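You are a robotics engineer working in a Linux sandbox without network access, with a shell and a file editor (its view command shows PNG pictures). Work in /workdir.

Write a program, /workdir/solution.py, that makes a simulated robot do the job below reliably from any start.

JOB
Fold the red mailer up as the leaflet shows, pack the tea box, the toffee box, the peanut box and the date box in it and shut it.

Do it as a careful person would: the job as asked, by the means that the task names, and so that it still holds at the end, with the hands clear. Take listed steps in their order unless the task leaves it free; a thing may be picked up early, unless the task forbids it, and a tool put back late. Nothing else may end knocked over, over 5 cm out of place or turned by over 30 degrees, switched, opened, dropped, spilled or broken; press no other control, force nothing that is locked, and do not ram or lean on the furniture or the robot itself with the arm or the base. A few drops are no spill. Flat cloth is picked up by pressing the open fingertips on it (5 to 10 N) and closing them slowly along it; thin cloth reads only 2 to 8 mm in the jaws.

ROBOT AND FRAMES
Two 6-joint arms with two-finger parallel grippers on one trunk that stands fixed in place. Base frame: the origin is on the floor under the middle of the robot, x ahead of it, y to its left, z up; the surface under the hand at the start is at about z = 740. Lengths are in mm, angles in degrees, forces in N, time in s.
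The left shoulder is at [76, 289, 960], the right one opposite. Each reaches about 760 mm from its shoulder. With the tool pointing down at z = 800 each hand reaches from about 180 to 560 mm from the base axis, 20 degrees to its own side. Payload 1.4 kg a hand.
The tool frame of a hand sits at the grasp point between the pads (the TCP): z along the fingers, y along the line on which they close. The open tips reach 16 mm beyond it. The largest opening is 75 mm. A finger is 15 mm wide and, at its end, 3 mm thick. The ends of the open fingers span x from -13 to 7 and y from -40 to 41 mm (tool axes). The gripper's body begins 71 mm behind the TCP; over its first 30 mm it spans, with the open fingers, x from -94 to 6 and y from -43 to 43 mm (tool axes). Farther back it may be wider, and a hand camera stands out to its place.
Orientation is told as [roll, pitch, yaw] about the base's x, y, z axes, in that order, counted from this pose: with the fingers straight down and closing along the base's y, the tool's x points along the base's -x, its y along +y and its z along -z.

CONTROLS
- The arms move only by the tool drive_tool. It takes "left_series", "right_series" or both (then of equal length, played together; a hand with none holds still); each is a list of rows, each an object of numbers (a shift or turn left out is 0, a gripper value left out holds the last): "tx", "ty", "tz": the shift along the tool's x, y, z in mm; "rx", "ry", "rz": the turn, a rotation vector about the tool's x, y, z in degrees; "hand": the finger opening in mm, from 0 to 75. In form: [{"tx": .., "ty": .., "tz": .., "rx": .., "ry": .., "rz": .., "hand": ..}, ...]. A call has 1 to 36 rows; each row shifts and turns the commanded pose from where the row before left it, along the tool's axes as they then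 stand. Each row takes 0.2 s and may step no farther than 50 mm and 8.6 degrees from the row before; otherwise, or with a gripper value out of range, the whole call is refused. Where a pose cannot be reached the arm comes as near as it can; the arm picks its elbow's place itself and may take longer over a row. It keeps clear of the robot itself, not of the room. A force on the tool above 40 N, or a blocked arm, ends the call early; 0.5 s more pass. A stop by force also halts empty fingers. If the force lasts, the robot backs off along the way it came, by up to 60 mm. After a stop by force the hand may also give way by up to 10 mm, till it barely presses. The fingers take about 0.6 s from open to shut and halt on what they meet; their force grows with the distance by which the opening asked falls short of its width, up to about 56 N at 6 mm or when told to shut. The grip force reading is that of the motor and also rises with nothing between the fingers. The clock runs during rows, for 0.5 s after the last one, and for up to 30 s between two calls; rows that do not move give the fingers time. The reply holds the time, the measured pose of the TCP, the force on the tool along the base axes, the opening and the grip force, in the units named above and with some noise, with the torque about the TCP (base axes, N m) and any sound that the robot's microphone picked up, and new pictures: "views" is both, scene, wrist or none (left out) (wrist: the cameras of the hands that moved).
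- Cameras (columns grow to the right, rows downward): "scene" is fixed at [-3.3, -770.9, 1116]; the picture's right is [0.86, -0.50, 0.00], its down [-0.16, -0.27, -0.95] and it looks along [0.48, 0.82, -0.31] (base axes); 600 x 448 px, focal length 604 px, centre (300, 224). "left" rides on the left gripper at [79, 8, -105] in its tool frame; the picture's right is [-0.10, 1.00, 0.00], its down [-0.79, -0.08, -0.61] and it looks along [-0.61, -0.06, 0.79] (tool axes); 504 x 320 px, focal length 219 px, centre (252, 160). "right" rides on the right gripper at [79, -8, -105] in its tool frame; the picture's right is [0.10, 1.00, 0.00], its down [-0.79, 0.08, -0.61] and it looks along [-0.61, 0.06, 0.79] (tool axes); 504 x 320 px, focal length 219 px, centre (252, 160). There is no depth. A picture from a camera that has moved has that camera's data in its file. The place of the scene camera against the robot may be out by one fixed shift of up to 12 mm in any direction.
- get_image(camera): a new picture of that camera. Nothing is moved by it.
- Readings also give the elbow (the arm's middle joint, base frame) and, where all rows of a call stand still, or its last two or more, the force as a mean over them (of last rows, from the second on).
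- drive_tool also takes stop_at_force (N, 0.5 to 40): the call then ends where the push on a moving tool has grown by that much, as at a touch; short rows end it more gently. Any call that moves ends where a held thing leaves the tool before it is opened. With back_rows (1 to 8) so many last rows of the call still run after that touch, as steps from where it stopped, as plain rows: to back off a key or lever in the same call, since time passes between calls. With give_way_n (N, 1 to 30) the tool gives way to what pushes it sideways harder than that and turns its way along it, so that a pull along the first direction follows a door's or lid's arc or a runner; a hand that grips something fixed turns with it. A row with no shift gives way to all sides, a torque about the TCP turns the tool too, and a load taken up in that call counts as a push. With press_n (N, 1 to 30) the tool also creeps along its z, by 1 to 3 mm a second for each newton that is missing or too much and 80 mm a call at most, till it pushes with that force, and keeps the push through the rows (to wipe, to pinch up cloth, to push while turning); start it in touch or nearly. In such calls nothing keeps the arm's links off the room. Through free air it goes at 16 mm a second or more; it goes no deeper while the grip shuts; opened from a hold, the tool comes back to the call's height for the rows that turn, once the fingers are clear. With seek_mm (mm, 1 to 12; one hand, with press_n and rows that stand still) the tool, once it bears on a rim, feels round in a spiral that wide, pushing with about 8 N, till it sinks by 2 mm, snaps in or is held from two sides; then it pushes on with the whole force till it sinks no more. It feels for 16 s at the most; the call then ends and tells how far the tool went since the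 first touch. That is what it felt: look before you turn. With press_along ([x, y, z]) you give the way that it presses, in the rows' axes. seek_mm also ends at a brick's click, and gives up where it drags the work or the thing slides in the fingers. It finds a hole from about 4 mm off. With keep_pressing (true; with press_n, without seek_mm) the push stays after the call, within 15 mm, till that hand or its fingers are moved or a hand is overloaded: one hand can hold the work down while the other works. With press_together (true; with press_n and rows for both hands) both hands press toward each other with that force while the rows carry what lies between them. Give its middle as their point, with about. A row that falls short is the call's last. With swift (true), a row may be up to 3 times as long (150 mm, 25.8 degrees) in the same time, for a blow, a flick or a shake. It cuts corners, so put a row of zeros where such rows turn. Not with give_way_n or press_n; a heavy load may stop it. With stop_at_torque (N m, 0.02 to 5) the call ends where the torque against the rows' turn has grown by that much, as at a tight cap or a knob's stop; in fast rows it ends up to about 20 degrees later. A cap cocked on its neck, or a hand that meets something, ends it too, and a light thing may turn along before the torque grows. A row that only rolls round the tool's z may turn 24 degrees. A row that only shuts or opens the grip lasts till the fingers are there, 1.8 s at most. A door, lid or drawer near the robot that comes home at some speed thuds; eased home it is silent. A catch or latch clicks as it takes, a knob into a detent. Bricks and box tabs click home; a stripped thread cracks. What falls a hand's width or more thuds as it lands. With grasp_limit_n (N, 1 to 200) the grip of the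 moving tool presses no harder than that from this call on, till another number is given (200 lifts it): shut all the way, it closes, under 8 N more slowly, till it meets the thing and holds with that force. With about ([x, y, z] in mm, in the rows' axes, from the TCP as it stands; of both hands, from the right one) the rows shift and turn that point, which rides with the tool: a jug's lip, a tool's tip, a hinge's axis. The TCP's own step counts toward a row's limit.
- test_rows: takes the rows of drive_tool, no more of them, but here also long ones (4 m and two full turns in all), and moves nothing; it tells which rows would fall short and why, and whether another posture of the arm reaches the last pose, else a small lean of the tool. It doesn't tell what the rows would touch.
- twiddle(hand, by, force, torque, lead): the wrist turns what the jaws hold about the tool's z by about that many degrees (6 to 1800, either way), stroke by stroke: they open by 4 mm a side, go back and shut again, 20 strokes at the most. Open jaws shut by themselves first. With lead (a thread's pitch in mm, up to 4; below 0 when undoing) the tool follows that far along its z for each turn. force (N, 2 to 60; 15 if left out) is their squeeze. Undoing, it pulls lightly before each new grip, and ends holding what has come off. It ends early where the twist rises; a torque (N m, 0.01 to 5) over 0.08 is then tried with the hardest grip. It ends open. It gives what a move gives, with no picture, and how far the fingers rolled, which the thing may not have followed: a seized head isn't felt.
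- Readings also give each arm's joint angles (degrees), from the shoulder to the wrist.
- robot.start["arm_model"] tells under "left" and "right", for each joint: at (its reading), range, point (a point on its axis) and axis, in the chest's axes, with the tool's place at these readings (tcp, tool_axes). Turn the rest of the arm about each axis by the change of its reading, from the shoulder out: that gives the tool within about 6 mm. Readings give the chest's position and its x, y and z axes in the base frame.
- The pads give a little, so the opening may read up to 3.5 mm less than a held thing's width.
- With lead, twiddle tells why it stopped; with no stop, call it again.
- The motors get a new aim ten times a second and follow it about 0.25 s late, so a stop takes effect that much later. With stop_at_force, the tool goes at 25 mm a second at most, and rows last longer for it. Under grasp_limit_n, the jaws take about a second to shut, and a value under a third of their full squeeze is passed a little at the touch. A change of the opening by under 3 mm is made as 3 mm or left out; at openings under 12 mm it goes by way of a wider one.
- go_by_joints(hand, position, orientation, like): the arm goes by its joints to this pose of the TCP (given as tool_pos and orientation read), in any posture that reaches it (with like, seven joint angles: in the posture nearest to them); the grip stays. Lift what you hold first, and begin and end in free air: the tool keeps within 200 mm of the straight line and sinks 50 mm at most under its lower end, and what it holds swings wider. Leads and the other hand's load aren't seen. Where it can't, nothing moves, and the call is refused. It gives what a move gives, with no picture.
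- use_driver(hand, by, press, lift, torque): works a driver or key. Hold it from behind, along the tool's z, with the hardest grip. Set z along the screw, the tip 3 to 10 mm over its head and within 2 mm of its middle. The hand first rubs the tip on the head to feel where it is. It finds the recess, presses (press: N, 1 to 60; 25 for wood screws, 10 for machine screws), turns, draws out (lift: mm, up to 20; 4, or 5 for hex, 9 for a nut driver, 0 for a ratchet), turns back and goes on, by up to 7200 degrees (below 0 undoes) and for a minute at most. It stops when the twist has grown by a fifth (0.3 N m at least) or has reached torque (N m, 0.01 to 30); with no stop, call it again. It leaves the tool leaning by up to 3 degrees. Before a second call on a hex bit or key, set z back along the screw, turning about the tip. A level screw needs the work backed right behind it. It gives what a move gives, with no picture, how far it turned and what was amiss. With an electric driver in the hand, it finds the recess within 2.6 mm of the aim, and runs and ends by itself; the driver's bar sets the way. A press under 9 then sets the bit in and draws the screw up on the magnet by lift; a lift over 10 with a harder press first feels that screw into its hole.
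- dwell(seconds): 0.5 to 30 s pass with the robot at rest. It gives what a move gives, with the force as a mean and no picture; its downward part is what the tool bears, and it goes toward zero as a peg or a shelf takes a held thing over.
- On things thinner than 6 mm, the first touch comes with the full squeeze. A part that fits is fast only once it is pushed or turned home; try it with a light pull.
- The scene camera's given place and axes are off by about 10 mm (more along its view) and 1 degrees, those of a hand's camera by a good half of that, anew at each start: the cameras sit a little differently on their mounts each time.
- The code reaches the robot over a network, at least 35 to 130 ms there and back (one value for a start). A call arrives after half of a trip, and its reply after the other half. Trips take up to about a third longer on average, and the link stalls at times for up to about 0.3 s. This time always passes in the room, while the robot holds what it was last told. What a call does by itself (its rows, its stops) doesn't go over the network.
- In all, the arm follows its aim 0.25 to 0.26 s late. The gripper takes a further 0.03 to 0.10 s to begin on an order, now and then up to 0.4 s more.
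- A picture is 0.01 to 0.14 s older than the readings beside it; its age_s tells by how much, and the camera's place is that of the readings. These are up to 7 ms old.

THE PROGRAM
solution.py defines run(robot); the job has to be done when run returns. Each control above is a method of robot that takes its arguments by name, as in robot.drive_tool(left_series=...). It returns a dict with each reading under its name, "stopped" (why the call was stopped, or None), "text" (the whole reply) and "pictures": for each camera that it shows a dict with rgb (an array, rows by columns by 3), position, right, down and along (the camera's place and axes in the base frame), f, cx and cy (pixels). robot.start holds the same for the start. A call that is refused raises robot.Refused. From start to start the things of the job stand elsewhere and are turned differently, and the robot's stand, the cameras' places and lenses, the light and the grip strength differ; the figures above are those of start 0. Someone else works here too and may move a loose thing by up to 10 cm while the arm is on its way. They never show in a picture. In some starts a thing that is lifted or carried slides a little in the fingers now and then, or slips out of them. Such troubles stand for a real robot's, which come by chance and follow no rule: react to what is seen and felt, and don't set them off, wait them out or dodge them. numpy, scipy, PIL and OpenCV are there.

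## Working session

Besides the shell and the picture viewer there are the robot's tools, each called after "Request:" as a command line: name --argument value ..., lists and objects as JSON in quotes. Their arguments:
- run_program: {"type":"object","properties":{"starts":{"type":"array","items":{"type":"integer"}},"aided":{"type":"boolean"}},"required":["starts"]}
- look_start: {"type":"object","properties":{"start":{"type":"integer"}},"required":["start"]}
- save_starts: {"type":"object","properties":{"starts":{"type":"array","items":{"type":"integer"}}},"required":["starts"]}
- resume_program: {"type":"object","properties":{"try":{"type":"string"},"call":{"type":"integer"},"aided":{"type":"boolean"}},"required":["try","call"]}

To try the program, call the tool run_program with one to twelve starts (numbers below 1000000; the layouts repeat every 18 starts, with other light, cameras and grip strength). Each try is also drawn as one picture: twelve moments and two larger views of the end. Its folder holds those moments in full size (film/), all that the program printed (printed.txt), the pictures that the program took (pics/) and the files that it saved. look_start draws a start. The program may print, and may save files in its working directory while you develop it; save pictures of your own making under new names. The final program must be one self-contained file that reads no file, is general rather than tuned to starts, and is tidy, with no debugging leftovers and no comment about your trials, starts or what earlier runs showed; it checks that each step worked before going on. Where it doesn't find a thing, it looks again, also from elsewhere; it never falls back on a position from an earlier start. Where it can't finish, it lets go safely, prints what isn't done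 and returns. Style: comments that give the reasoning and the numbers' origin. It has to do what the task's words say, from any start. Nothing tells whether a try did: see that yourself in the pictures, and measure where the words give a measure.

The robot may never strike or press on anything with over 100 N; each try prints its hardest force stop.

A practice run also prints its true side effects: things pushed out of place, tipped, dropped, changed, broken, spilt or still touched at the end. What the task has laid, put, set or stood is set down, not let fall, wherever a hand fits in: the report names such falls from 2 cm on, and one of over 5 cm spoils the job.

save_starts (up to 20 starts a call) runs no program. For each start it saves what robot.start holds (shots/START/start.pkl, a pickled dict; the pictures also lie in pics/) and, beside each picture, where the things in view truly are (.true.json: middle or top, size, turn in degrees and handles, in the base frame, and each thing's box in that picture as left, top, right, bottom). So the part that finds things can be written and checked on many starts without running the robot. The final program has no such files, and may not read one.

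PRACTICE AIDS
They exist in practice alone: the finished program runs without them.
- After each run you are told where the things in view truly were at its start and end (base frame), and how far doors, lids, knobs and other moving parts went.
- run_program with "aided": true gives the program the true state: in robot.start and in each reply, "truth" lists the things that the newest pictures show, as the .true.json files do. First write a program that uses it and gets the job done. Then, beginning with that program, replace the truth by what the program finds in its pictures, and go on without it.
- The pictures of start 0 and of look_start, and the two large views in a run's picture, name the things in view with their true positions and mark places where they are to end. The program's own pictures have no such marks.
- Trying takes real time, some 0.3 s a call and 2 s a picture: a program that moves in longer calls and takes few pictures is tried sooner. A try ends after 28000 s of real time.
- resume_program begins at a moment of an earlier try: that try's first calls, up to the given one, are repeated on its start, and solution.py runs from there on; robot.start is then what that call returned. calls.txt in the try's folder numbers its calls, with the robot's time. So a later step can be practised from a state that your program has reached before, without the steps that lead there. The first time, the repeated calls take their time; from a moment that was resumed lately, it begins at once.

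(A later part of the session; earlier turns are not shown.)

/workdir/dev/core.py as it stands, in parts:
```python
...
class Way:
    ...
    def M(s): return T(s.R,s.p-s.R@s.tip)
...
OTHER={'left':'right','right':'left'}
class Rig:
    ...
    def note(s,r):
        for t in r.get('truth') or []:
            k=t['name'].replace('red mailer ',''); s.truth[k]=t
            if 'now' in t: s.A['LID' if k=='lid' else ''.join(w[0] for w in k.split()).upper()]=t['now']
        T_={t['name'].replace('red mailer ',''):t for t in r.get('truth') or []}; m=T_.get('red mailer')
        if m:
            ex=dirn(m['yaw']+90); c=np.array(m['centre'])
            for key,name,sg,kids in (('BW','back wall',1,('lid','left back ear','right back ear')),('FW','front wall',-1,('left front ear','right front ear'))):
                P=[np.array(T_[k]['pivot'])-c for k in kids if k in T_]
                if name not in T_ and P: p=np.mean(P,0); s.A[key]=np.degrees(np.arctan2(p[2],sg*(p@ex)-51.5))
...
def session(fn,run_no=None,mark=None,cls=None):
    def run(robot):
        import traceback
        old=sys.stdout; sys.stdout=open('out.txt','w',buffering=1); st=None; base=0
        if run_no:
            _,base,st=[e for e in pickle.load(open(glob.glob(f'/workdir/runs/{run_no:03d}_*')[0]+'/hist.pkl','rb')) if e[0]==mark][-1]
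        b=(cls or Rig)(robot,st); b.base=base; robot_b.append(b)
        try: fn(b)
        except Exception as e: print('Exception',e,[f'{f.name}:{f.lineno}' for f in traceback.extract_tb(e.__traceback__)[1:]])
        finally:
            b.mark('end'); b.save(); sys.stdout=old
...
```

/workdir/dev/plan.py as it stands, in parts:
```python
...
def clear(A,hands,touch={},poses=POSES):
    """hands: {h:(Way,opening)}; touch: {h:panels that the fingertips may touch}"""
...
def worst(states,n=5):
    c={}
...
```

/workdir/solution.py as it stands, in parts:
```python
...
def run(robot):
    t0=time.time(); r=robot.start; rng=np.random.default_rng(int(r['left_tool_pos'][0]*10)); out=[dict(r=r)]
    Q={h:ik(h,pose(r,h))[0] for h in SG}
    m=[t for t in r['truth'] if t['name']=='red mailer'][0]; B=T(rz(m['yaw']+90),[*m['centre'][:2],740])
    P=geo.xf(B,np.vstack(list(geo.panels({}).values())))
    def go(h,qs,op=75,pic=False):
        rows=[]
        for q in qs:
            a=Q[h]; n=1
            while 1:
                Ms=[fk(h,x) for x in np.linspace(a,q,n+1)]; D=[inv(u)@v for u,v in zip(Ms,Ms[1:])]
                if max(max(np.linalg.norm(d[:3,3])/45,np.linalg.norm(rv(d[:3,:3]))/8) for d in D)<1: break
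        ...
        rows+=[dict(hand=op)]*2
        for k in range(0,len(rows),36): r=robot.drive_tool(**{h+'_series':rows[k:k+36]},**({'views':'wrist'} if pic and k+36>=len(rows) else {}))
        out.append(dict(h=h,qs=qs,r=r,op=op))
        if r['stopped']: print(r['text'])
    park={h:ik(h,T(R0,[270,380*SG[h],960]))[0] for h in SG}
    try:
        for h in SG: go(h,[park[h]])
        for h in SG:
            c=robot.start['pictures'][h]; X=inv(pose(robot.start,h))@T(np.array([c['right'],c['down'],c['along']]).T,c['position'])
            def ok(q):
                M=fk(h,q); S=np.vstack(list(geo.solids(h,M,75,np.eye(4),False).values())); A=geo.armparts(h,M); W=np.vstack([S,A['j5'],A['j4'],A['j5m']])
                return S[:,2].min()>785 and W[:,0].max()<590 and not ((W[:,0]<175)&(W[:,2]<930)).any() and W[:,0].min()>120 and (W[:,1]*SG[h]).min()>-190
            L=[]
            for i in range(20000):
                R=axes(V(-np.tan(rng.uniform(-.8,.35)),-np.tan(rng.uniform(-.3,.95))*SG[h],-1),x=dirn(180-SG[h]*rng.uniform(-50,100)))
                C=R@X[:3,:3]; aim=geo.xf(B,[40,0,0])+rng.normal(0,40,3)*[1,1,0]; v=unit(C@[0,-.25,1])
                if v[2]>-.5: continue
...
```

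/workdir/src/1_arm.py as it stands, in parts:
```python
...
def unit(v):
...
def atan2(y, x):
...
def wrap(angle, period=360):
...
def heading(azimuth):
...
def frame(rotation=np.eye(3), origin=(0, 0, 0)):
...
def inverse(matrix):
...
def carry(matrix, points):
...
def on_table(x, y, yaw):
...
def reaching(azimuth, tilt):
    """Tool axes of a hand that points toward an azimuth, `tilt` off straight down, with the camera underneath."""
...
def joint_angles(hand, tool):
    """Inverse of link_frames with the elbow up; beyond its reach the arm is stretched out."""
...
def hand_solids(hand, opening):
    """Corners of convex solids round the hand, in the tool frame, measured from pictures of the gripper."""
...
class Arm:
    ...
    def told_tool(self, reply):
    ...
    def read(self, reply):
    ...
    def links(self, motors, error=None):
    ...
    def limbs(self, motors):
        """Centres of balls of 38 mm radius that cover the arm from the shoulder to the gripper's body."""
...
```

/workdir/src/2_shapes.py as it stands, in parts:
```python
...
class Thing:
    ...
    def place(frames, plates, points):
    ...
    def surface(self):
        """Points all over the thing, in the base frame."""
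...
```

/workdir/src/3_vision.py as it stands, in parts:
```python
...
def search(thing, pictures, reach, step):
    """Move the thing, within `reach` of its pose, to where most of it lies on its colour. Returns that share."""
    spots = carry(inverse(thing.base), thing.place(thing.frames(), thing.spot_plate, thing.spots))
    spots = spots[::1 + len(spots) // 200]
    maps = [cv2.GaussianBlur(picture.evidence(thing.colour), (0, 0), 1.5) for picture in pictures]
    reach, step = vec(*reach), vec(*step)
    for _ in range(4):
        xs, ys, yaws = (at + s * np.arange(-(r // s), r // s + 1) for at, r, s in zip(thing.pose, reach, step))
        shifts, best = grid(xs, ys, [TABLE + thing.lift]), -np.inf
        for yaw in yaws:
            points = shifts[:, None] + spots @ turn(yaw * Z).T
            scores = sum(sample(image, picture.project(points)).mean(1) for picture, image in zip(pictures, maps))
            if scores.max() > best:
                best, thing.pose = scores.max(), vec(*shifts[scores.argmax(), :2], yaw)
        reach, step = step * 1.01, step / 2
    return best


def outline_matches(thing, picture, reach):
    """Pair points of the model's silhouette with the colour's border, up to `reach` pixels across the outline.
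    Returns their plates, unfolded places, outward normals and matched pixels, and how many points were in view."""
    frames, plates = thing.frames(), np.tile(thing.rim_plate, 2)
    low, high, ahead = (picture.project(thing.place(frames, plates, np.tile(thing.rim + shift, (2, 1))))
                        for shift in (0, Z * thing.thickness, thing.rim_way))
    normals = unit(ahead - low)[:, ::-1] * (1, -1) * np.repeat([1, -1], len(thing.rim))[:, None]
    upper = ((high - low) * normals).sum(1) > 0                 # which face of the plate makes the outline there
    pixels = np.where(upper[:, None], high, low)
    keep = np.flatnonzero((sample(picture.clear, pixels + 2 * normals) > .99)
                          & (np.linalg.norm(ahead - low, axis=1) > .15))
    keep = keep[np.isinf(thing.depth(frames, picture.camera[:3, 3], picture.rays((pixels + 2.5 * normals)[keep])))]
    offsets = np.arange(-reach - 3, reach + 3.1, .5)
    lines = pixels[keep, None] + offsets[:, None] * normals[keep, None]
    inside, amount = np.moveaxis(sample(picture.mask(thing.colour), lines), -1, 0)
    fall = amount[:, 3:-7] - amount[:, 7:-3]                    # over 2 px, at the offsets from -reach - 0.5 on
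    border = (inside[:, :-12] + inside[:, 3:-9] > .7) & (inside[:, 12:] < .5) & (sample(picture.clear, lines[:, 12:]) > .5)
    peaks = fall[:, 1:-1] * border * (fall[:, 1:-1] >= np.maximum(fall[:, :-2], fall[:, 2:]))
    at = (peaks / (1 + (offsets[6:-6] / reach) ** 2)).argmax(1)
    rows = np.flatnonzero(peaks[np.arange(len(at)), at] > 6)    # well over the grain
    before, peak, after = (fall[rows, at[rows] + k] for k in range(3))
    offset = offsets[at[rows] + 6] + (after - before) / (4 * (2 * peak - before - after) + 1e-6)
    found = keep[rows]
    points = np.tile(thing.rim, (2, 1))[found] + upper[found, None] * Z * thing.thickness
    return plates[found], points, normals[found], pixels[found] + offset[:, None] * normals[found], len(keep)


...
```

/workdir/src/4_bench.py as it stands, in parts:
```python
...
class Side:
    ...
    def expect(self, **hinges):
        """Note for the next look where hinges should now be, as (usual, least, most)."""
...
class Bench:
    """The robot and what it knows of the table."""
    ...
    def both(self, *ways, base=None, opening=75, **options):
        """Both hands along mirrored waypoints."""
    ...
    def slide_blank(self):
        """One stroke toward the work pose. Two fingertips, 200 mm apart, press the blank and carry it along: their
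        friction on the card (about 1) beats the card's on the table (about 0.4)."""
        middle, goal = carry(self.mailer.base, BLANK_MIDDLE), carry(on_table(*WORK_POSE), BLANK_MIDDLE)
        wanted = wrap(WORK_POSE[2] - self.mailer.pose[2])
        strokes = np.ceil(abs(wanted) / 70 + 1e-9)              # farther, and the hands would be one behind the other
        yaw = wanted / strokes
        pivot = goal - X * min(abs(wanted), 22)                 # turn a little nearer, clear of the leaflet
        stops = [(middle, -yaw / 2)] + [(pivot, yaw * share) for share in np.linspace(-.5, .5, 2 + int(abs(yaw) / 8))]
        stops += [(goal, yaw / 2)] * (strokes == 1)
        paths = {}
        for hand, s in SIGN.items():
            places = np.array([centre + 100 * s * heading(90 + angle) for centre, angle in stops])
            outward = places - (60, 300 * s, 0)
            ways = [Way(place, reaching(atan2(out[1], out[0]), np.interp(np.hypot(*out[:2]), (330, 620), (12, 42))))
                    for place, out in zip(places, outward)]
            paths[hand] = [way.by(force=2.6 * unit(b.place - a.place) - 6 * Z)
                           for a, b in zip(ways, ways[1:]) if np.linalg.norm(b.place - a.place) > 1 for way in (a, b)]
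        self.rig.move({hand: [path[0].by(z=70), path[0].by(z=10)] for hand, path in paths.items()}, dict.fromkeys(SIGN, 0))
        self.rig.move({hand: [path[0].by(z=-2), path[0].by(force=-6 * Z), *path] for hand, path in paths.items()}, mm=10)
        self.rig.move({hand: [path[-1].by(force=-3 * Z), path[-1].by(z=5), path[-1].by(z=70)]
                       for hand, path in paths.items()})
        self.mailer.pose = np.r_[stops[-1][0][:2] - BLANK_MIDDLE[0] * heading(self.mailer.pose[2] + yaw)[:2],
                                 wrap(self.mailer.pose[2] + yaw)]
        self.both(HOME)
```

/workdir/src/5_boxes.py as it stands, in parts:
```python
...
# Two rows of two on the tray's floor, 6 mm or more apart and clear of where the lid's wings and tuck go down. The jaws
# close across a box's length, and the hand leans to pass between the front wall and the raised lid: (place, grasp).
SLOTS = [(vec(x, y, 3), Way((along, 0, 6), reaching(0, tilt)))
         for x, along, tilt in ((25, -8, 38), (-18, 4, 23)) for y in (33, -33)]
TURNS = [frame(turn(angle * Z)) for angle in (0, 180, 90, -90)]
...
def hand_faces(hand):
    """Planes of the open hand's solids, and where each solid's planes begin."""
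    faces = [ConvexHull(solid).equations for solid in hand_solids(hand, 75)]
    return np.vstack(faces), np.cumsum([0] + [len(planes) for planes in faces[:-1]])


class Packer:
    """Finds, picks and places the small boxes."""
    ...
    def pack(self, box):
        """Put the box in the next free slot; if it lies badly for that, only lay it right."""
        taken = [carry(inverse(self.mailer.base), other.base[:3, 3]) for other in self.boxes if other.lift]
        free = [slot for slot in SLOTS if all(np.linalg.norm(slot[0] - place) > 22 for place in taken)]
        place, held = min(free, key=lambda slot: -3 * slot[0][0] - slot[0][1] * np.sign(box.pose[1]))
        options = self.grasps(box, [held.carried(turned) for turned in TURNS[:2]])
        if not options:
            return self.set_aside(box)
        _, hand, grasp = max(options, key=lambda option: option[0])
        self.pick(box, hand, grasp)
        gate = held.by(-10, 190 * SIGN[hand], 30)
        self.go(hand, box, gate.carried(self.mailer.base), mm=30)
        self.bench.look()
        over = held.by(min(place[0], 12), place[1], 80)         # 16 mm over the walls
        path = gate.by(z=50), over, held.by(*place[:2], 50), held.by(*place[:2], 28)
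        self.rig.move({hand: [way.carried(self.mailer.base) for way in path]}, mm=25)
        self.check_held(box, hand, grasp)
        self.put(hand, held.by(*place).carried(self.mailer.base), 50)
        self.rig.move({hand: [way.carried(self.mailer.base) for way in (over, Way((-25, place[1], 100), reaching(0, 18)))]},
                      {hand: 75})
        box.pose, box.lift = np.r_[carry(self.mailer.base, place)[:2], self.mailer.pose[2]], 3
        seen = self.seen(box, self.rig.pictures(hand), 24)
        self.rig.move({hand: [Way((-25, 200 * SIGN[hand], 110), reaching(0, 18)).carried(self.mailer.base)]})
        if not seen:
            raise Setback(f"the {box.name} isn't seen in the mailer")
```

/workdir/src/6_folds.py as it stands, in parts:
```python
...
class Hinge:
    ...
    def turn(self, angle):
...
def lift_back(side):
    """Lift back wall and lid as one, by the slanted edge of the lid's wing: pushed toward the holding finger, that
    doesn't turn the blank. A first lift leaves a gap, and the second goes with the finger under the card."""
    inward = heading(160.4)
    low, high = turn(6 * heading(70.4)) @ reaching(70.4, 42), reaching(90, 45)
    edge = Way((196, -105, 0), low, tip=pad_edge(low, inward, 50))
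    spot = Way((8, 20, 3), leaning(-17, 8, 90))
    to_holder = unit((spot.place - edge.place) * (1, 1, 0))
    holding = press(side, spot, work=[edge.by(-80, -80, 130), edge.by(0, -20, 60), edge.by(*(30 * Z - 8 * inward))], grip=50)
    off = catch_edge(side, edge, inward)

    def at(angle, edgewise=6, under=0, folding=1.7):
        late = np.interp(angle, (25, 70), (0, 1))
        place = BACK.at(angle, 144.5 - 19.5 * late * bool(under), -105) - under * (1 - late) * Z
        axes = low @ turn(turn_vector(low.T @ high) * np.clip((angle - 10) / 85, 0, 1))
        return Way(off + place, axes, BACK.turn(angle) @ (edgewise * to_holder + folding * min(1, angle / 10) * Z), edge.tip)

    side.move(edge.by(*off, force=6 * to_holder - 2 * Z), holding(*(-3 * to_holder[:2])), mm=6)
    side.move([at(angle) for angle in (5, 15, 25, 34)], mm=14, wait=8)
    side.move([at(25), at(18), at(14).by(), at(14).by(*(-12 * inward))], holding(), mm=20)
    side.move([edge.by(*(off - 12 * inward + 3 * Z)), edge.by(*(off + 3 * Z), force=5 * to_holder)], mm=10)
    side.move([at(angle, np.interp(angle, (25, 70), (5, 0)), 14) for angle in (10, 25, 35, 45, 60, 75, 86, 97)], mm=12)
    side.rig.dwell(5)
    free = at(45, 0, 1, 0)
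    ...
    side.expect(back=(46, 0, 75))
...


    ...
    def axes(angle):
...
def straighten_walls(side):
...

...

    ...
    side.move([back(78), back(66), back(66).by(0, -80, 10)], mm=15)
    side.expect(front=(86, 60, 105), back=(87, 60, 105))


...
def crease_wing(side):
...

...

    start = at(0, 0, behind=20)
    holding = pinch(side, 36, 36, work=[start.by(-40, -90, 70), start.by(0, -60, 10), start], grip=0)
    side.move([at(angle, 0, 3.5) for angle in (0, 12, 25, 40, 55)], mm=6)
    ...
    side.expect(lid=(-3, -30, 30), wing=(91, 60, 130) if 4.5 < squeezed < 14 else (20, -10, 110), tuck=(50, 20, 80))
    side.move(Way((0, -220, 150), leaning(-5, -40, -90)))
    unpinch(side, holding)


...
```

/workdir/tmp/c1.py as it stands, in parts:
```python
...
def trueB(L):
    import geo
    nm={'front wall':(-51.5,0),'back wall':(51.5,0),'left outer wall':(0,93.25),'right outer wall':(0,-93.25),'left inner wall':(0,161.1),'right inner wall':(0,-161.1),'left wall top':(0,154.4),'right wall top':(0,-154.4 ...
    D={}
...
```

```bash
cd /workdir && cat > dev/hook.py <<'E'


# ===================== development hook =====================
import sys as _sys, pickle as _pk, traceback as _tb, time as _time, copy as _copy
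np.set_printoptions(precision=1, suppress=True, linewidth=200)
_N = {'front wall': 'front', 'back wall': 'back', 'lid': 'lid', 'tuck flap': 'tuck'}
for _s in SIGN:
    _N.update({f'{_s} front ear': f'{_s} front ear', f'{_s} back ear': f'{_s} back ear', f'{_s} outer wall': f'{_s} outer', f'{_s} wall top': f'{_s} ridge', f'{_s} inner wall': f'{_s} inner', f'{_s} lid wing': f'{_s} wing'})
def _ab(n): return n[:3].upper() if ' ' not in n else ''.join(w[0] for w in n.split()).upper()
def _v(a): return '(' + ','.join(f'{x:.0f}' for x in a) + ')'
def _state(job):
    b = job.bench
    return _copy.deepcopy(dict(job={k: v for k, v in job.__dict__.items() if k not in ('bench', 'mailer', 'packer', 'left', 'right', 'rig')},
        bench={k: v for k, v in b.__dict__.items() if k not in ('rig', 'mailer', 'boxes')}, rig={k: v for k, v in b.rig.__dict__.items() if k != 'robot'},
        packer=job.packer and {k: v for k, v in job.packer.__dict__.items() if k not in ('bench', 'rig', 'mailer', 'boxes')},
        things=[{k: v for k, v in t.__dict__.items() if k not in ('chart', 'rim', 'rim_plate', 'rim_way', 'spots', 'spot_plate', 'plates', 'moves', 'colour', 'thickness')} for t in (b.mailer, *b.boxes)]))
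def _load(job, s):
    b = job.bench; s = _copy.deepcopy(s); job.__dict__.update(s['job']); b.__dict__.update(s['bench'])
    for h, a in s['rig'].pop('arms').items(): b.rig.arms[h].__dict__.update(a.__dict__)
    b.rig.__dict__.update(s['rig'])
    for t, d in zip((b.mailer, *b.boxes), s['things']): t.__dict__.update(d)
    if s['packer']: job.packer = Packer(b); job.packer.__dict__.update(s['packer'])
def _enc(o):
    if isinstance(o, (Arm, Way)): return {'__c': type(o).__name__, **_enc(o.__dict__)}
    if isinstance(o, dict): return {k: _enc(v) for k, v in o.items() if not callable(v)}
    if isinstance(o, list): return [_enc(v) for v in o]
    return o
def _dec(o):
    if isinstance(o, dict):
        d = {k: _dec(v) for k, v in o.items()}
        if '__c' in d: x = object.__new__(globals()[d.pop('__c')]); x.__dict__.update(d); return x
        return d
    return [_dec(v) for v in o] if isinstance(o, list) else o
class _Spy:
    def __init__(s, robot):
        s.robot, s.start, s.Refused, s.n, s.T, s.A, s.shown, s.pics, s.age = robot, robot.start, robot.Refused, 0, {}, {}, {}, [], {}
        s.note(robot.start)
    def note(s, r):
        T = {t['name'].replace('red mailer ', ''): t for t in r.get('truth') or []}; s.T.update(T); s.clock = r.get('clock') or s.__dict__.get('clock', 0)
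        for k, t in T.items():
            if k in _N: s.A[_N[k]] = t['now']; s.age[_N[k]] = s.n
        m = T.get('red mailer')
        if m:
            for key, sg, kids in (('back', 1, ('lid', 'left back ear', 'right back ear')), ('front', -1, ('left front ear', 'right front ear'))):
                P = [np.array(T[k]['pivot']) - m['centre'] for k in kids if k in T]
                if key + ' wall' not in T and P: p = P[0] if key == 'back' and 'lid' in T else np.mean(P, 0); s.A[key] = atan2(p[2], sg * (p @ heading(m['yaw'] + 90)) - 51.5); s.age[key] = s.n
    def pose(s, name='red mailer'):
        m = s.T.get(name)
        return vec(*m['centre'][:2], wrap(m['yaw'] + 90)) if m else vec(0, 0, 0)
    def __getattr__(s, name):
        def f(**kw):
            s.n += 1; r = getattr(s.robot, name)(**kw); s.note(r)
            for k, p in (r.get('pictures') or {}).items(): s.pics.append((k, p))
            return r
        return f
def _where():
    return [f'{f.name}:{f.lineno}' for f in _tb.extract_stack() if f.name not in ('move', 'call', '_call', '_where', 'dwell', 'both', '_look', '_seen', '<lambda>')][-1]
_C = {}
_call0, _look0, _seen0, _ach0, _survey0, _run0 = Rig.call, Bench.look, Packer.seen, Job.achieve, Bench.survey, run
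def _call(self, control, **kw):
    r = _call0(self, control, **kw); spy, B = self.robot, inverse(_C['job'].mailer.base); out = ''
    for h, arm in self.arms.items():
        if h + '_series' in kw:
            w = arm.way(arm.motors, arm.goal.tip); s = SIGN[h]; W = 1 / (FRICTION_LAG * STIFFNESS)
            J = np.array([np.cross(l[:3, :3] @ a, w.place - l[:3, 3]) for l, a in zip(arm.links(arm.motors), (-s * Z, Y, Y, Y, -s * X, -s * Z))])
            F = np.linalg.lstsq(J * W[:, None], (arm.aim - arm.motors) * STIFFNESS * W, rcond=None)[0]
            out += f' {h[0]}{_v(carry(B, w.place))}F{_v(B[:3, :3] @ F)}o{arm.opening:.0f}'
    now = {_ab(k): round(v) for k, v in spy.A.items()}; now['M'] = _v(spy.pose()); now['tilt'] = spy.T.get('red mailer', {}).get('tilt', 0)
    ch = {k: v for k, v in now.items() if (v != spy.shown.get(k) if k == 'M' else abs(v - spy.shown.get(k, 0)) > 1)}; spy.shown.update(ch)
    print(f'  .{spy.n}', _where() + out, *[f'{k}={v}' for k, v in sorted(ch.items())], r.get('heard') or '', r['stopped'] or '')
    return r
def _keep(kind, before, args):
    spy = _C['spy']
    pics = [(k, {**p, 'rgb': cv2.imencode('.png', np.ascontiguousarray(p['rgb']), [cv2.IMWRITE_PNG_COMPRESSION, 1])[1]}) for k, p in spy.pics]; spy.pics = []
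    with open('looks.pkl', 'ab') as f: _pk.dump(dict(kind=kind, n=spy.n, state=_enc(before), pics=pics, T=spy.T, A=spy.A, age=spy.age, args=args, step=_C.get('step')), f)
def _look(self, *a, **kw):
    spy, before, unsure, t = self.rig.robot, _state(_C['job']), list(self.unsure), _time.process_time(); spy.pics = []
    try: return _look0(self, *a, **kw)
    finally:
        A = self.mailer.angles; fresh = {k for k in A if spy.age.get(k, -9) > spy.n - 4}
        print(f' look {spy.n} {_v(self.mailer.pose)} d{_v(wrap(self.mailer.pose - spy.pose() - getattr(self, "gauge", 0)))} s{self.support:.2f}', *[f'{_ab(k)}={A[k]:.0f}/{spy.A.get(k, 0):.0f}{"" if k in fresh else "?"}' for k in A if k in unsure or (k in fresh and abs(A[k] - spy.A[k]) > 8)], f'{_time.process_time() - t:.1f}s')
        _keep('look', before, (a, kw))
        if CHEAT: A.update({k: v for k, v in spy.A.items() if k in fresh or (k in unsure and 'ridge' not in k and spy.age[k] > spy.n - 12)})
def _seen(self, box, pictures, reach, *a, **kw):
    spy, before = self.rig.robot, _state(_C['job']); r = _seen0(self, box, pictures, reach, *a, **kw); d = box.pose - spy.pose(box.name) - self.bench.gauge; d[2] = wrap(d[2], 180); t = spy.T.get(box.name, {})
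    print(f'  seen {spy.n} {box.name[:3]} {r} {_v(box.pose)} d{_v(d)} z{t.get("centre", [0] * 3)[2] - 749:.0f} {t.get("tilt") or ""}'); _keep('seen', before, (box.name, reach)); return r
def _survey(self, *a):
    before = _state(_C['job'])
    try: return _survey0(self, *a)
    finally:
        self.gauge = wrap(self.mailer.pose - self.rig.robot.pose()); print(f' survey {_v(self.mailer.pose)} gauge{_v(self.gauge)} misfit {getattr(self, "misfit", 0):.2f}'); _keep('survey', before, ())
class _Stop(BaseException): pass
def _achieve(self, what, *a):
    spy = _C['spy']; _C['job'] = self; _C['step'] = what
    if _C.get('resume'):
        if _C['resume'][0] != what: return
        _, spy.n, s = _C.pop('resume'); _load(self, _dec(s))
    _C['marks'].append((what, spy.n, _enc(_state(self)))); _pk.dump(_C['marks'], open('marks.pkl', 'wb'))
    print(f'== {what} #{spy.n} t{spy.clock:.0f}')
    if STOP and STOP in what: raise _Stop
    return _ach0(self, what, *a)
Rig.call, Bench.look, Packer.seen, Job.achieve, Bench.survey = _call, _look, _seen, _achieve, _survey
def run(robot):
    old = _sys.stdout; _sys.stdout = open('out.txt', 'w', buffering=1); _C.update(spy=_Spy(robot), marks=[])
    if RESUME: _C['resume'] = [m for m in _pk.load(open(f'/workdir/runs/{RESUME[0]}/marks.pkl', 'rb')) if RESUME[1] in m[0]][0]
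    try: _run0(_C['spy'])
    except _Stop: pass
    except Exception as e: print('EXC', repr(e), [f'{f.name}:{f.lineno}' for f in _tb.extract_tb(e.__traceback__)[1:]])
    finally: print(f'== end #{_C["spy"].n} t{_C["spy"].clock:.0f} cpu{_time.process_time():.0f}'); _sys.stdout = old
E
cat > mk <<'E'
#!/usr/bin/env python3
"""mk [final] [cheat] [stop=..] [resume=folder:step]"""
import sys,glob,pickle,os
os.chdir('/workdir'); o=dict((a.split('=')+[True])[:2] for a in sys.argv[1:])
s=''.join(open(f).read() for f in sorted(glob.glob('src/[0-9]_*.py')))
if 'final' not in o:
    R=o.get('resume') and o['resume'].split(':')
    s+=f"CHEAT,STOP,RESUME={'cheat' in o},{o.get('stop')!r},{R!r}\n"+open('dev/hook.py').read()
    if R: print([m[:2] for m in pickle.load(open(f'runs/{R[0]}/marks.pkl','rb')) if R[1] in m[0]][0])
open('solution.py','w').write(s); compile(s,'solution.py','exec')
E
chmod +x mk; cat > dry <<'E'
#!/usr/bin/env python3
"""dry [layout..]: run the program on a perfect fake robot with stubbed vision; report near collisions"""
import os; os.environ['OMP_NUM_THREADS']='1'
import sys,glob,pickle,json,traceback,time
os.chdir('/workdir'); src=''.join(open(f).read() for f in sorted(glob.glob('src/[0-9]_*.py'))); exec(compile(src,'solution.py','exec'))
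from scipy.spatial import cKDTree
QUICK='-q' in sys.argv
def where(): return [f'{f.name}:{f.lineno}' for f in traceback.extract_stack() if f.filename=='solution.py' and f.name not in ('move','call','both','go','press','<lambda>')][-1]
@lru_cache(None)
def hull(h,op):
    S=hand_solids(h,op); F=[ConvexHull(s).equations for s in S]
    pts=np.vstack([np.linspace(a,b,4) for s in S for i,a in enumerate(s) for b in s[:i]])
    return np.vstack(F),np.cumsum([0]+[len(f) for f in F[:-1]]),np.unique(pts.round(),axis=0)
class Fake:
    Refused=KeyboardInterrupt
    def __init__(s,n):
        s.start=pickle.load(open(f'shots/{n}/start.pkl','rb')); s.r=dict(s.start); s.t=0; s.T={}; s.n=0
        for c in ('scene','left','right'): s.T.update({t['name']:t for t in json.load(open(f'shots/{n}/pics/000_{c}.true.json'))['things']})
        s.M={h:Arm(h,s.start).told_tool(s.start) for h in SIGN}
    def pose(s,k): return vec(*s.T[k]['centre'][:2],wrap(s.T[k]['yaw']+90))
    def dwell(s,seconds): s.t+=seconds; return s.r
    def drive_tool(s,**kw):
        from scipy.spatial.transform import Rotation
        N=max(len(kw.get(h+'_series',[])) for h in SIGN); s.t+=.6+.2*N; s.n+=1; worst={}; b=JOB.bench; w=where(); fn=w.split(':')[0]
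        mm=sys._getframe(2).f_locals.get('mm',0); P=b.mailer.surface(); own=np.r_[b.mailer.spot_plate,b.mailer.rim_plate]; BX=np.vstack([x.surface() for x in b.boxes])
        def note(k,v,lim):
            if v<lim: worst[k]=min(worst.get(k,(99,)),(round(v),i))
        for i in range(N):
            for h in SIGN:
                if h+'_series' in kw:
                    row=kw[h+'_series'][i]; s.M[h]=s.M[h]@frame(turn([row[k] for k in('rx','ry','rz')]),[row[k] for k in('tx','ty','tz')])
                    if 'hand' in row: s.r[h+'_opening']=row['hand'] or (WIDTH if fn=='pick' else 7 if fn=='crease_wing' else 3)
            if QUICK and fn not in ('slide_blank','survey','pick','pack','set_aside','drag','put'): continue
            L={h:b.rig.arms[h].limbs(joint_angles(h,s.M[h])) for h in SIGN}; H={h:hull(h,round(s.r[h+'_opening'])) for h in SIGN}
            for h in SIGN:
                pl,cut,pts=H[h]; o=OTHER[h]; sd=lambda Q:np.maximum.reduceat(carry(inverse(s.M[h]),Q)@pl[:,:3].T+pl[:,3],cut,1)
                note('hands',sd(carry(s.M[o],H[o][2][::3])).min(),12); note('hand-arm',sd(L[o]).min()-38,12); note('arms',cKDTree(L[h]).query(L[o])[0].min()-76,12)
                W=carry(s.M[h],pts); note(h[0]+'plat',min(np.maximum(W[:,0]-140,W[:,2]-893).min(),np.maximum(L[h][12:,0]-178,L[h][12:,2]-931).min()),25)
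                note(h[0]+'table',W[pts[:,2]<-20,2].min()-740,8)
                q=joint_angles(h,s.M[h]); m=np.minimum(q-JOINT_RANGE[0],JOINT_RANGE[1]-q); note(f'{h[0]}j{m.argmin()+1}',m.min(),3)
                if h+'_series' in kw:
                    D=sd(BX); note(h[0]+'-box',D[:,2 if mm<25 or fn in('pack','set_aside','pick','put') else 0:].min(),4)
                    if mm>=25:
                        D=sd(P); k=np.unravel_index(D.argmin(),D.shape); name=list(b.mailer.plates)[own[k[0]]]
                        if P[k[0],2]>746 or k[1]>1: note(f'{h[0]}{k[1]//2}-{name}',D.min(),4)
                        note(h[0]+'arm-card',cKDTree(P).query(L[h])[0].min()-36,4)
        for h in SIGN:
            s.r[h+'_tool_pos']=s.M[h][:3,3]+0; s.r[h+'_orientation']=Rotation.from_matrix(s.M[h][:3,:3]@np.diag([-1.,1,-1])).as_euler('xyz',degrees=True)
            low=carry(s.M[h],b.rig.arms[h].goal.tip)[2]
            if low<740: s.r[h+'_tool_pos'][2]+=740-low
        if worst: print('  ',w,N,*[f'{k}:{v}@{i}' for k,(v,i) in worst.items()])
        s.r['heard']='click'; return s.r
ARM_ERROR=ARM_ERROR*0
def survey(self,views):
    f=self.rig.robot; self.both(HOME)
    if not JOB.packer:
        self.mailer.pose=f.pose('red mailer')
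        for b in self.boxes: b.pose=f.pose(b.name)
    m=carry(self.mailer.base,BLANK_MIDDLE); base=on_table(np.clip(m[0]-36,380,420),np.clip(m[1],-100,100),0)
    for v in [*views,HOME]: self.both(v,base=base)
Bench.survey=survey; Bench.look=lambda s,*a,**k:s.unsure.clear(); Packer.seen=lambda *a,**k:True; Packer.find=lambda *a:None; Rig.pictures=lambda *a:None
pick0=Packer.pick
def pick(s,box,hand,grasp):
    global WIDTH; WIDTH=abs(grasp.axes[:2,1])@(36,60); print('   pick',box.name,box.pose.round(),hand,WIDTH.round(),np.degrees(np.arccos(-grasp.axes[2,2])).round(),where()); return pick0(s,box,hand,grasp)
Packer.pick=pick
drag0=Packer.drag
def drag(s,box):
    print('   drag',box.name,box.pose.round()); drag0(s,box); box.pose=box.pose+np.r_[60*unit(vec(400,350*np.sign(box.pose[1]))-box.pose[:2]),0]
Packer.drag=drag
a0=Job.achieve
def ach(self,what,*a):
    global JOB; JOB=self
    if not QUICK: print('==',what,round(F.t))
    a0(self,what,*a)
Job.achieve=ach
for n in [a for a in sys.argv[1:] if a[0]!='-'] or [17]:
    print('LAYOUT',n); F=Fake(n); run(F); print('time',round(F.t),'calls',F.n)
E
./mk; time ./dry 2>&1 | cut -c1-170
```

```text
LAYOUT 17
== find the mailer and the boxes 0
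   find_commands:344 6 lj4:3@0
   survey:1453 14 hand-arm:0@13
   survey:1453 6 hand-arm:-3@1
   survey:1453 15 hand-arm:5@5
   survey:1453 17 hand-arm:1@16
== make room 18
   pick date box [ 665. -302. -101.] right 36.0 46.0 set_aside:1013
   pick:966 17 hand-arm:1@2
   pick:973 6 rtable:5@5
   pick:979 7 r-box:2@0
== lay the blank straight 35
Traceback (most recent call last):
  File "/workdir/./dry", line 77, in <module>
    print('LAYOUT',n); F=Fake(n); run(F); print('time',round(F.t),'calls',F.n)
                                  ~~~^^^
  File "solution.py", line 1537, in run
    job.achieve(*step)
    ~~~~~~~~~~~^^^^^^^
  File "/workdir/./dry", line 74, in ach
    a0(self,what,*a)
    ~~^^^^^^^^^^^^^^
  File "solution.py", line 1522, in achieve
    action()
    ~~~~~~^^
  File "solution.py", line 1481, in <lambda>
    return lambda: (action(side), self.bench.look())
                    ~~~~~~^^^^^^
  File "solution.py", line 849, in slide_blank
    stops += [(goal, yaw / 2)] * (strokes == 1)
             ~~~~~~~~~~~~~~~~~~^~~~~~~~~~~~~~~~
TypeError: can't multiply sequence by non-int of type 'numpy.bool'
real	0m1.906s
user	0m1.335s
sys	0m0.399s
```

```bash
cd /workdir && sed -i 's|strokes = np.ceil(abs(wanted) / 70 + 1e-9)              #|strokes = 1 + int(abs(wanted) / 70)                     #|' src/4_bench.py && wc -l src/* && time ./dry 2>&1 | cut -c1-170
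```

```text
  353 src/1_arm.py
  108 src/2_shapes.py
  264 src/3_vision.py
  141 src/4_bench.py
  205 src/5_boxes.py
  369 src/6_folds.py
  101 src/7_job.py
 1541 total
LAYOUT 17
== find the mailer and the boxes 0
   find_commands:344 6 lj4:3@0
   survey:1453 14 hand-arm:0@13
   survey:1453 6 hand-arm:-3@1
   survey:1453 15 hand-arm:5@5
   survey:1453 17 hand-arm:1@16
== make room 18
   pick date box [ 665. -302. -101.] right 36.0 46.0 set_aside:1013
   pick:966 17 hand-arm:1@2
   pick:973 6 rtable:5@5
   pick:979 7 r-box:2@0
== lay the blank straight 35
   slide_blank:859 13 rtable:6@8
   slide_blank:864 10 hand-arm:-2@5
== calibrate the arms 47
   calibrate:1460 1 hand-arm:2@0
   calibrate:1460 3 hand-arm:10@0
   calibrate:1460 6 hand-arm:-4@0
   calibrate:1460 10 hand-arm:10@8
   calibrate:1460 11 hand-arm:-3@7
== lift the front wall 67
   lift_front:1158 13 hand-arm:-9@0
   lift_front:1158 11 ltable:-44@10
   catch_edge:1141 5 ltable:-44@0
   catch_edge:1143 7 ltable:-44@0
   lift_front:1166 10 ltable:-43@0 hands:4@9 hand-arm:10@9
   lift_front:1167 19 hands:2@2 ltable:-42@0 hand-arm:-13@8
   lift_front:1168 7 ltable:-38@0 hand-arm:-5@0
   lift_front:1170 2 ltable:-37@0 hand-arm:1@0
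   lift_front:1171 7 ltable:-37@0 hand-arm:2@0
   lift_front:1172 13 ltable:-42@2 hand-arm:-9@12
   lift_front:1174 8 ltable:-40@0 hand-arm:-3@0
   lift_front:1177 10 ltable:-24@0 l2-floor:-5@1 hand-arm:3@1 l1-floor:-2@2
   lift_front:1178 8 hand-arm:-6@5
== lift the back wall 99
   lift_back:1189 12 hand-arm:-13@2
   lift_back:1189 13 ltable:-26@12
   catch_edge:1141 5 ltable:-26@0
   catch_edge:1143 10 ltable:-26@0 rtable:1@4
   lift_back:1198 10 ltable:-25@0 rtable:6@0
   lift_back:1199 16 ltable:-18@0
   lift_back:1200 7 ltable:-26@1
   lift_back:1201 10 ltable:-26@0
   lift_back:1202 22 ltable:-26@0 hand-arm:10@13
   lift_back:1205 10 ltable:-26@0
   lift_back:1207 12 ltable:-11@0 l5-front:-4@0 l1-floor:-2@1
   lift_back:1208 7 hand-arm:-5@5
== stand the back wall up 138
   crease_back:1232 31 hand-arm:-5@0
   crease_back:1232 10 ltable:-40@9
   crease_back:1233 14 ltable:-40@0
   crease_back:1234 11 ltable:-40@0
   crease_back:1235 15 ltable:-40@0
   crease_back:1238 17 ltable:-40@0
   leave_side_wall:1212 12 ltable:-27@0 l3-left inner:-3@0 l2-left inner:-5@1 l1-left inner:-5@3
   leave_side_wall:1213 26 hand-arm:-5@23
== stand the front wall up 175
   crease_front:1252 31 hand-arm:-6@0
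   crease_front:1252 10 ltable:-40@9
   crease_front:1253 9 ltable:-40@0
   crease_front:1254 7 ltable:-40@0 hand-arm:7@6
   crease_front:1255 11 ltable:-40@0 hand-arm:0@10
   crease_front:1257 10 ltable:-40@0 hand-arm:3@1
   leave_side_wall:1212 12 ltable:-27@0 l3-left inner:-3@0 l2-left inner:-5@1 l1-left inner:-5@3
   leave_side_wall:1213 26 hand-arm:-5@23
== fold the right ears in 208
   fold_ears:1297 29 hand-arm:-5@0
   fold_ears:1297 10 ltable:-40@9
   fold_ear:1273 14 ltable:-40@0
   fold_ear:1274 23 ltable:-40@0
   fold_ear:1276 14 ltable:-40@0
   fold_ear:1273 24 ltable:-40@0
   fold_ear:1274 21 ltable:-40@0
   fold_ear:1276 14 ltable:-40@0
   straighten_walls:1288 12 ltable:-40@0
   straighten_walls:1289 11 ltable:-40@0
   straighten_walls:1290 9 ltable:-40@0
   straighten_walls:1291 5 ltable:-40@0
   straighten_walls:1292 11 ltable:-40@0
   leave_side_wall:1212 11 ltable:-26@0 l3-left inner:-4@0 l2-left inner:-5@1 l1-left inner:-6@2
   leave_side_wall:1213 26 hand-arm:-5@23
== fold the left ears in 270
   fold_ears:1297 29 hand-arm:-5@0
   fold_ears:1297 10 rtable:-40@9 r-box:-4@9
   fold_ear:1273 14 rtable:-40@0
   fold_ear:1274 23 rtable:-40@0
   fold_ear:1276 14 rtable:-40@0
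   fold_ear:1273 24 rtable:-40@0
   fold_ear:1274 21 rtable:-40@0
   fold_ear:1276 14 rtable:-40@0
   straighten_walls:1288 12 rtable:-40@0
   straighten_walls:1289 11 rtable:-40@0
   straighten_walls:1290 9 rtable:-40@0
   straighten_walls:1291 5 rtable:-40@0
   straighten_walls:1292 11 rtable:-40@0
   leave_side_wall:1212 11 rtable:-26@0 r-box:1@0 r3-right inner:-4@0 r2-right inner:-5@1 r1-right inner:-6@2
   leave_side_wall:1213 26 hand-arm:-5@23
== roll and lock the left wall 331
   pinch:1122 20 hand-arm:-1@0
   pinch:1123 5 r1-front:-1@0
   pinch:1126 3 r2-right front ear:-6@0 r2-front:1@1
   fold_side:1327 4 hand-arm:10@1
   fold_side:1328 17 hand-arm:2@13
   fold_side:1330 10 hand-arm:2@0
   fold_side:1342 18 hand-arm:-4@16
   fold_side:1345 4 l3-tuck:2@0 hand-arm:-5@0
   fold_side:1349 3 hand-arm:-1@0
   fold_side:1349 3 hand-arm:-9@2
   fold_side:1349 3 hand-arm:-13@0
   fold_side:1349 3 hand-arm:-12@1
   fold_side:1349 2 hand-arm:-10@0
   fold_side:1349 2 hand-arm:-12@1
   fold_side:1349 2 hand-arm:-12@0
   fold_side:1349 3 hand-arm:-16@0
   fold_side:1352 11 hand-arm:-11@0
   fold_side:1354 4 l3-front:-2@0 hand-arm:-15@0 l2-front:-4@1
   fold_side:1354 3 l2-left front ear:-4@0 hand-arm:-16@0
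   fold_side:1354 3 l4-front:-5@0 hand-arm:-20@0
   fold_side:1355 5 l4-front:-5@0 hand-arm:-20@0
   fold_side:1356 5 l4-front:-1@0 hand-arm:-13@0 l3-left wing:2@1
   fold_side:1357 4 hand-arm:-15@0
   fold_side:1360 6 hand-arm:-1@3
   unpinch:1132 3 r2-front:-4@1 r0-front:-2@2
   unpinch:1135 11 hand-arm:-2@9
== roll and lock the right wall 387
   pinch:1122 20 hand-arm:-1@0
   pinch:1123 5 l1-front:-1@0
   pinch:1126 3 l3-left outer:-4@0 l5-left outer:2@2
   catch_edge:1143 6 hand-arm:10@5
   fold_side:1327 4 hand-arm:11@3
   fold_side:1328 17 hand-arm:-3@13
   fold_side:1330 10 hand-arm:2@4
   fold_side:1342 18 hand-arm:-6@15
   fold_side:1345 4 hand-arm:1@0 r3-tuck:2@0
   fold_side:1349 3 hand-arm:4@0
   fold_side:1349 3 hand-arm:-4@2
   fold_side:1349 3 hand-arm:-13@1
   fold_side:1349 3 hand-arm:-11@2
   fold_side:1349 2 hand-arm:-14@1
   fold_side:1349 2 hand-arm:-15@0
   fold_side:1349 2 hand-arm:-18@1
   fold_side:1349 3 hand-arm:-13@0
   fold_side:1352 11 hand-arm:-13@5
   fold_side:1354 4 hand-arm:-16@0 r3-front:-4@0 r1-right front ear:-5@1
   fold_side:1354 3 hand-arm:-20@0 r2-right front ear:-4@0
   fold_side:1354 3 hand-arm:-15@0 r2-right front ear:-5@0
   fold_side:1355 5 hand-arm:-15@0 r2-right front ear:-5@0
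   fold_side:1356 5 hand-arm:-13@1 r3-front:-3@0 r3-right wing:1@1
   fold_side:1357 4 hand-arm:-14@0
   fold_side:1360 6 hand-arm:3@4
   unpinch:1132 3 hand-arm:8@0 l3-left outer:-1@0 l2-front:-4@1 l0-front:-2@2
   unpinch:1135 11 hand-arm:-2@9
== pack the four boxes 443
   pick date box [ 360. -345.  180.] right 60.0 38.0 pack:1054
   pick:966 15 hand-arm:-1@0
   pack:1060 13 r3-tuck:2@6 r5-tuck:4@8 r4-tuck:-5@10 r4-lid:-6@11
   put:991 3 r4-right wing:-4@0
   put:992 4 r4-lid:-5@0 r4-right wing:-5@1 r4-tuck:-4@3
   pack:1063 5 r4-tuck:-6@3 r5-tuck:-6@4
   pack:1067 5 r5-tuck:-8@0 r3-tuck:0@2
   pick tea box [442. 459.  80.] left 60.0 38.0 pack:1054
   pack:1060 13 l3-tuck:2@6 l5-tuck:4@8 l4-tuck:-5@10 l4-lid:-6@11
   put:991 3 l4-left wing:-4@0
   put:992 4 l4-lid:-5@0 l4-left wing:-5@1 l4-tuck:-4@3
   pack:1063 5 l4-tuck:-6@3 l5-tuck:-6@4
   pack:1067 5 l5-tuck:-8@0 l3-tuck:0@2
   pick peanut box [ 483. -364.  -23.] right 60.0 23.0 pack:1054
   pack:1060 13 r4-tuck:-5@9 r5-tuck:-10@6 r4-lid:-2@11 rarm-card:1@12
   put:991 3 r3-right ridge:-1@0 rarm-card:-5@0
   put:992 4 r4-lid:-3@0 rarm-card:-3@0 r4-right wing:-4@2 r4-tuck:-6@3
   pack:1063 2 r5-tuck:-7@1
   pack:1067 5 r5-tuck:-8@0 r3-tuck:0@2
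   pick toffee box [561. 333. 107.] left 60.0 23.0 pack:1054
   pack:1060 13 l4-tuck:-5@9 l5-tuck:-10@6 l4-lid:-2@11 larm-card:1@12
   put:991 3 l3-left ridge:-1@0 larm-card:-5@0
   put:992 4 l4-lid:-3@0 larm-card:-3@0 l4-left wing:-4@2 l4-tuck:-6@3
   pack:1063 2 l5-tuck:-7@1
   pack:1067 5 l5-tuck:-8@0 l3-tuck:0@2
== fold the tuck in 528
   pinch:1122 22 hand-arm:7@21
   pinch:1123 5 hand-arm:7@0 l1-front:-1@0
   pinch:1126 3 hand-arm:-2@0 l3-left outer:-4@0 l5-left outer:2@2
   crease_tuck:1374 5 r0-tuck:-1@0
   crease_tuck:1378 4 hand-arm:-3@2
   crease_tuck:1378 6 hand-arm:-3@0
   crease_tuck:1380 7 hand-arm:-7@3
   crease_tuck:1381 3 hand-arm:7@0 r0-tuck:-1@0
   crease_tuck:1382 5 hand-arm:1@1
   unpinch:1132 3 l3-left outer:0@0 l2-front:-5@1 l0-front:0@2
   unpinch:1135 12 hand-arm:-3@10
== fold the right wing in 558
   pinch:1122 19 hand-arm:2@1 rj4:1@3 rj6:1@13
   pinch:1123 5 l1-front:-1@0
   pinch:1126 3 l3-left outer:-4@0 l5-left outer:2@2
   crease_wing:1401 3 hand-arm:9@2
   crease_wing:1401 3 hand-arm:7@2
   crease_wing:1401 2 hand-arm:4@1
   crease_wing:1402 16 hand-arm:5@0
   crease_wing:1404 4 hand-arm:6@0
   crease_wing:1405 13 hand-arm:10@0
   unpinch:1132 3 l3-left outer:0@0 l2-front:-5@1 l0-front:0@2
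   unpinch:1135 6 hand-arm:1@4
== fold the left wing in 591
   pinch:1122 19 hand-arm:2@1 lj4:1@3 lj6:1@13
   pinch:1123 5 r1-front:-1@0
   pinch:1126 3 r3-right outer:-4@0 r5-right outer:2@2
   crease_wing:1401 3 hand-arm:9@2
   crease_wing:1401 3 hand-arm:7@2
   crease_wing:1401 2 hand-arm:4@1
   crease_wing:1402 16 hand-arm:5@0
   crease_wing:1404 4 hand-arm:6@0
   crease_wing:1405 13 hand-arm:10@0
   unpinch:1132 3 r3-right outer:0@0 r2-front:-5@1 r0-front:0@2
   unpinch:1135 6 hand-arm:1@4
== shut the lid 624
   shut_lid:1423 11 hand-arm:-11@10 l0-tuck:2@10
   shut_lid:1426 8 hand-arm:-12@0
   shut_lid:1426 3 hand-arm:-9@0
   shut_lid:1426 3 hand-arm:-9@0
   shut_lid:1426 3 hand-arm:-8@1
   shut_lid:1427 9 hand-arm:-8@0
   shut_lid:1429 4 hand-arm:-6@1
   shut_lid:1429 3 hand-arm:-6@2
   shut_lid:1429 3 hand-arm:-2@0
   shut_lid:1432 4 hand-arm:-4@3
   shut_lid:1432 5 hand-arm:-1@0
   shut_lid:1434 30 hand-arm:4@17
   shut_lid:1435 6 hand-arm:-10@1
   shut_lid:1438 7 hand-arm:-4@4
The mailer is folded, packed and shut.
time 661 calls 280
real	0m11.424s
user	0m10.803s
sys	0m0.571s
```

```bash
cd /workdir && python3 - <<'E'
import re
s=open('dry').read()
s=s.replace("ARM_ERROR=ARM_ERROR*0","ARM_ERROR=ARM_ERROR*0; STIFFNESS=STIFFNESS*1e3")
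s=s.replace("note('hand-arm',sd(L[o]).min()-38,12)","D=sd(L[o]); k=np.unravel_index(D.argmin(),D.shape); note(f'{h[0]}{k[1]}-arm{k[0]}',D.min()-34,10)")
s=s.replace("if mm>=25:","if mm>=25 and (N>5 or fn in('pack','put')):")
open('dry','w').write(s)
s=open('src/5_boxes.py').read()
s=s.replace("((25, -8, 38), (-18, 4, 23))","((25, -9, 42), (-18, 5, 27))").replace("Way((-25, place[1], 100), reaching(0, 18))","Way((-40, place[1], 100), reaching(0, 22))").replace("Way((-25, 200 * SIGN[hand], 110), reaching(0, 18))","Way((-40, 200 * SIGN[hand], 110), reaching(0, 22))")
open('src/5_boxes.py','w').write(s)
s=open('src/6_folds.py').read()
s=s.replace("side.expect(front=(86, 60, 105), back=(87, 60, 105))","side.expect(front=(86, 60, 105), back=(87, 60, 105), lid=(2, -10, 20))")
open('src/6_folds.py','w').write(s)
E
./dry 2>&1 | cut -c1-170 | head -12
```

```text
LAYOUT 17
== find the mailer and the boxes 0
   find_commands:344 6 lj4:3@0
   survey:1453 14 r6-arm26:7@11 l7-arm26:7@12 l6-arm26:4@13
   survey:1453 6 l6-arm25:4@0 r7-arm25:4@0 l6-arm22:2@1 r7-arm22:1@1
   survey:1453 15 l7-arm22:10@5 r6-arm22:9@5
   survey:1453 17 l7-arm26:9@15 r6-arm26:5@16 l6-arm26:6@16
== make room 18
   pick date box [ 665. -302. -101.] right 36.0 46.0 set_aside:1013
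   pick:966 17 l7-arm26:6@0 l7-arm25:5@2
   pick:973 6 rtable:5@5
   pick:979 7 r-box:2@0
```

```bash
cd /workdir && python3 - <<'E'
s=open('dry').read()
s=s.replace("F=[ConvexHull(s).equations for s in S]","F=[np.vstack([ConvexHull(s).equations,np.c_[np.eye(3),-s.max(0)],np.c_[-np.eye(3),s.min(0)]]) for s in S]")
open('dry','w').write(s)
s=open('src/5_boxes.py').read()
s=s.replace("""    faces = [ConvexHull(solid).equations for solid in hand_solids(hand, 75)]
""","""    faces = [np.vstack([np.unique(ConvexHull(solid).equations.round(3), axis=0),
                        np.c_[np.eye(3), -solid.max(0)], np.c_[-np.eye(3), solid.min(0)]])
             for solid in hand_solids(hand, 75)]
""")
open('src/5_boxes.py','w').write(s)
E
./dry 2>&1 | cut -c1-170 | grep -v '^==' ; ./dry -q 0 1 2 3 4 5 6 7 8 9 10 11 12 13 14 15 16 2>&1 | grep -E 'LAYOUT|drag|Giv|Look|Try|Error|time|:-|hands|arms|plat' | cut -c1-140 | grep -v -E 'put:|pack:' | tr '\n' ' ' | sed 's/LAYOUT/\n/g; s/  */ /g'
```

```text
LAYOUT 17
   find_commands:344 6 lj4:3@0
   pick date box [ 665. -302. -101.] right 36.0 46.0 set_aside:1015
   pick:975 6 rtable:5@5
   pick:981 7 r-box:2@0
   lift_back:1204 22 r6-arm22:10@16
   lift_back:1207 9 r8-arm22:8@2
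   pick date box [ 360. -345.  180.] right 60.0 42.0 pack:1056
   put:993 3 r4-right ridge:-2@0
   put:994 4 r3-right ridge:2@0
   pick tea box [442. 459.  80.] left 60.0 42.0 pack:1056
   put:993 3 l4-left ridge:-2@0
   put:994 4 l3-left ridge:2@0
   pick peanut box [ 483. -364.  -23.] right 60.0 27.0 pack:1056
   pack:1062 13 r4-tuck:2@5
   put:993 3 r3-right ridge:-1@0
   pick toffee box [561. 333. 107.] left 60.0 27.0 pack:1056
   pack:1062 13 l4-tuck:2@5
   put:992 4 l-box:4@3
   put:993 3 l-box:4@0 l3-left ridge:-1@0
   pinch:1124 19 rj4:1@3 rj6:1@13
   pinch:1124 19 lj4:1@3 lj6:1@13
   shut_lid:1425 11 l0-tuck:2@10
The mailer is folded, packed and shut.
time 613 calls 280

 0 drag tea box [ 622. 195. -116.] drag date box [ 623. -273. 60.] time 654 calls 304 
 1 drag tea box [638. 319. 42.] time 659 calls 305 
 2 time 621 calls 289 
 3 time 651 calls 302 
 4 time 611 calls 280 
 5 time 644 calls 298 
 6 time 629 calls 290 
 7 drag tea box [ 621. 284. -117.] time 649 calls 301 
 8 time 668 calls 306 
 9 time 625 calls 289 
 10 time 648 calls 294 
 11 time 649 calls 298 
 12 drag toffee box [686. 220. 117.] drag toffee box [631. 245. 117.] time 641 calls 295 
 13 time 618 calls 289 
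 14 time 641 calls 298 
 15 drag date box [ 619. -356. 48.] time 643 calls 293 
 16 time 664 calls 306 
```

```bash
cd /workdir && sed -i 's/for y in (33, -33)\]/for y in (35, -35)]/' src/5_boxes.py && sed -i 's/work=\[start.by(-40, -90, 70), start.by(0, -60, 10), start\]/work=[outside, start.by(0, -60, 10), start]/; s/    side.move(Way((0, -220, 150), leaning(-5, -40, -90)))/    side.move(outside)/; s/    start = at(0, 0, behind=20)/    start, outside = at(0, 0, behind=20), Way((0, -220, 150), leaning(-5, -40, -90))/' src/6_folds.py && ./mk cheat && cat > s <<'E'
#!/usr/bin/env python3
"""s [run]: compact summary of a multi-start run"""
import sys,glob,re
D=sorted(glob.glob('/workdir/runs/*')); n=sys.argv[1] if len(sys.argv)>1 and sys.argv[1][0]!='-' else D[-1].split('/')[-1][:3]
for d in D:
    if not d.split('/')[-1].startswith(n): continue
    out='\n### '+d.split('/')[-1]
    for l in open(d+'/out.txt'):
        l=l.rstrip()
        if l.startswith('  .') or (l.startswith('  seen') and '-b' not in sys.argv): continue
        if l.startswith('=='): w=l.split(); out+='\n'+(''.join(x[0] for x in w[1:-2])+w[-2] if w[1]!='end' else l); continue
        l=re.sub(r' look \d+ \S+| [\d.]+s$','',l); out+=' |'+l.strip()[:150]
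    print(out if '-l' in sys.argv else out[1:].replace('\n',' '))
E
chmod +x s
```

```text
(no output)
```

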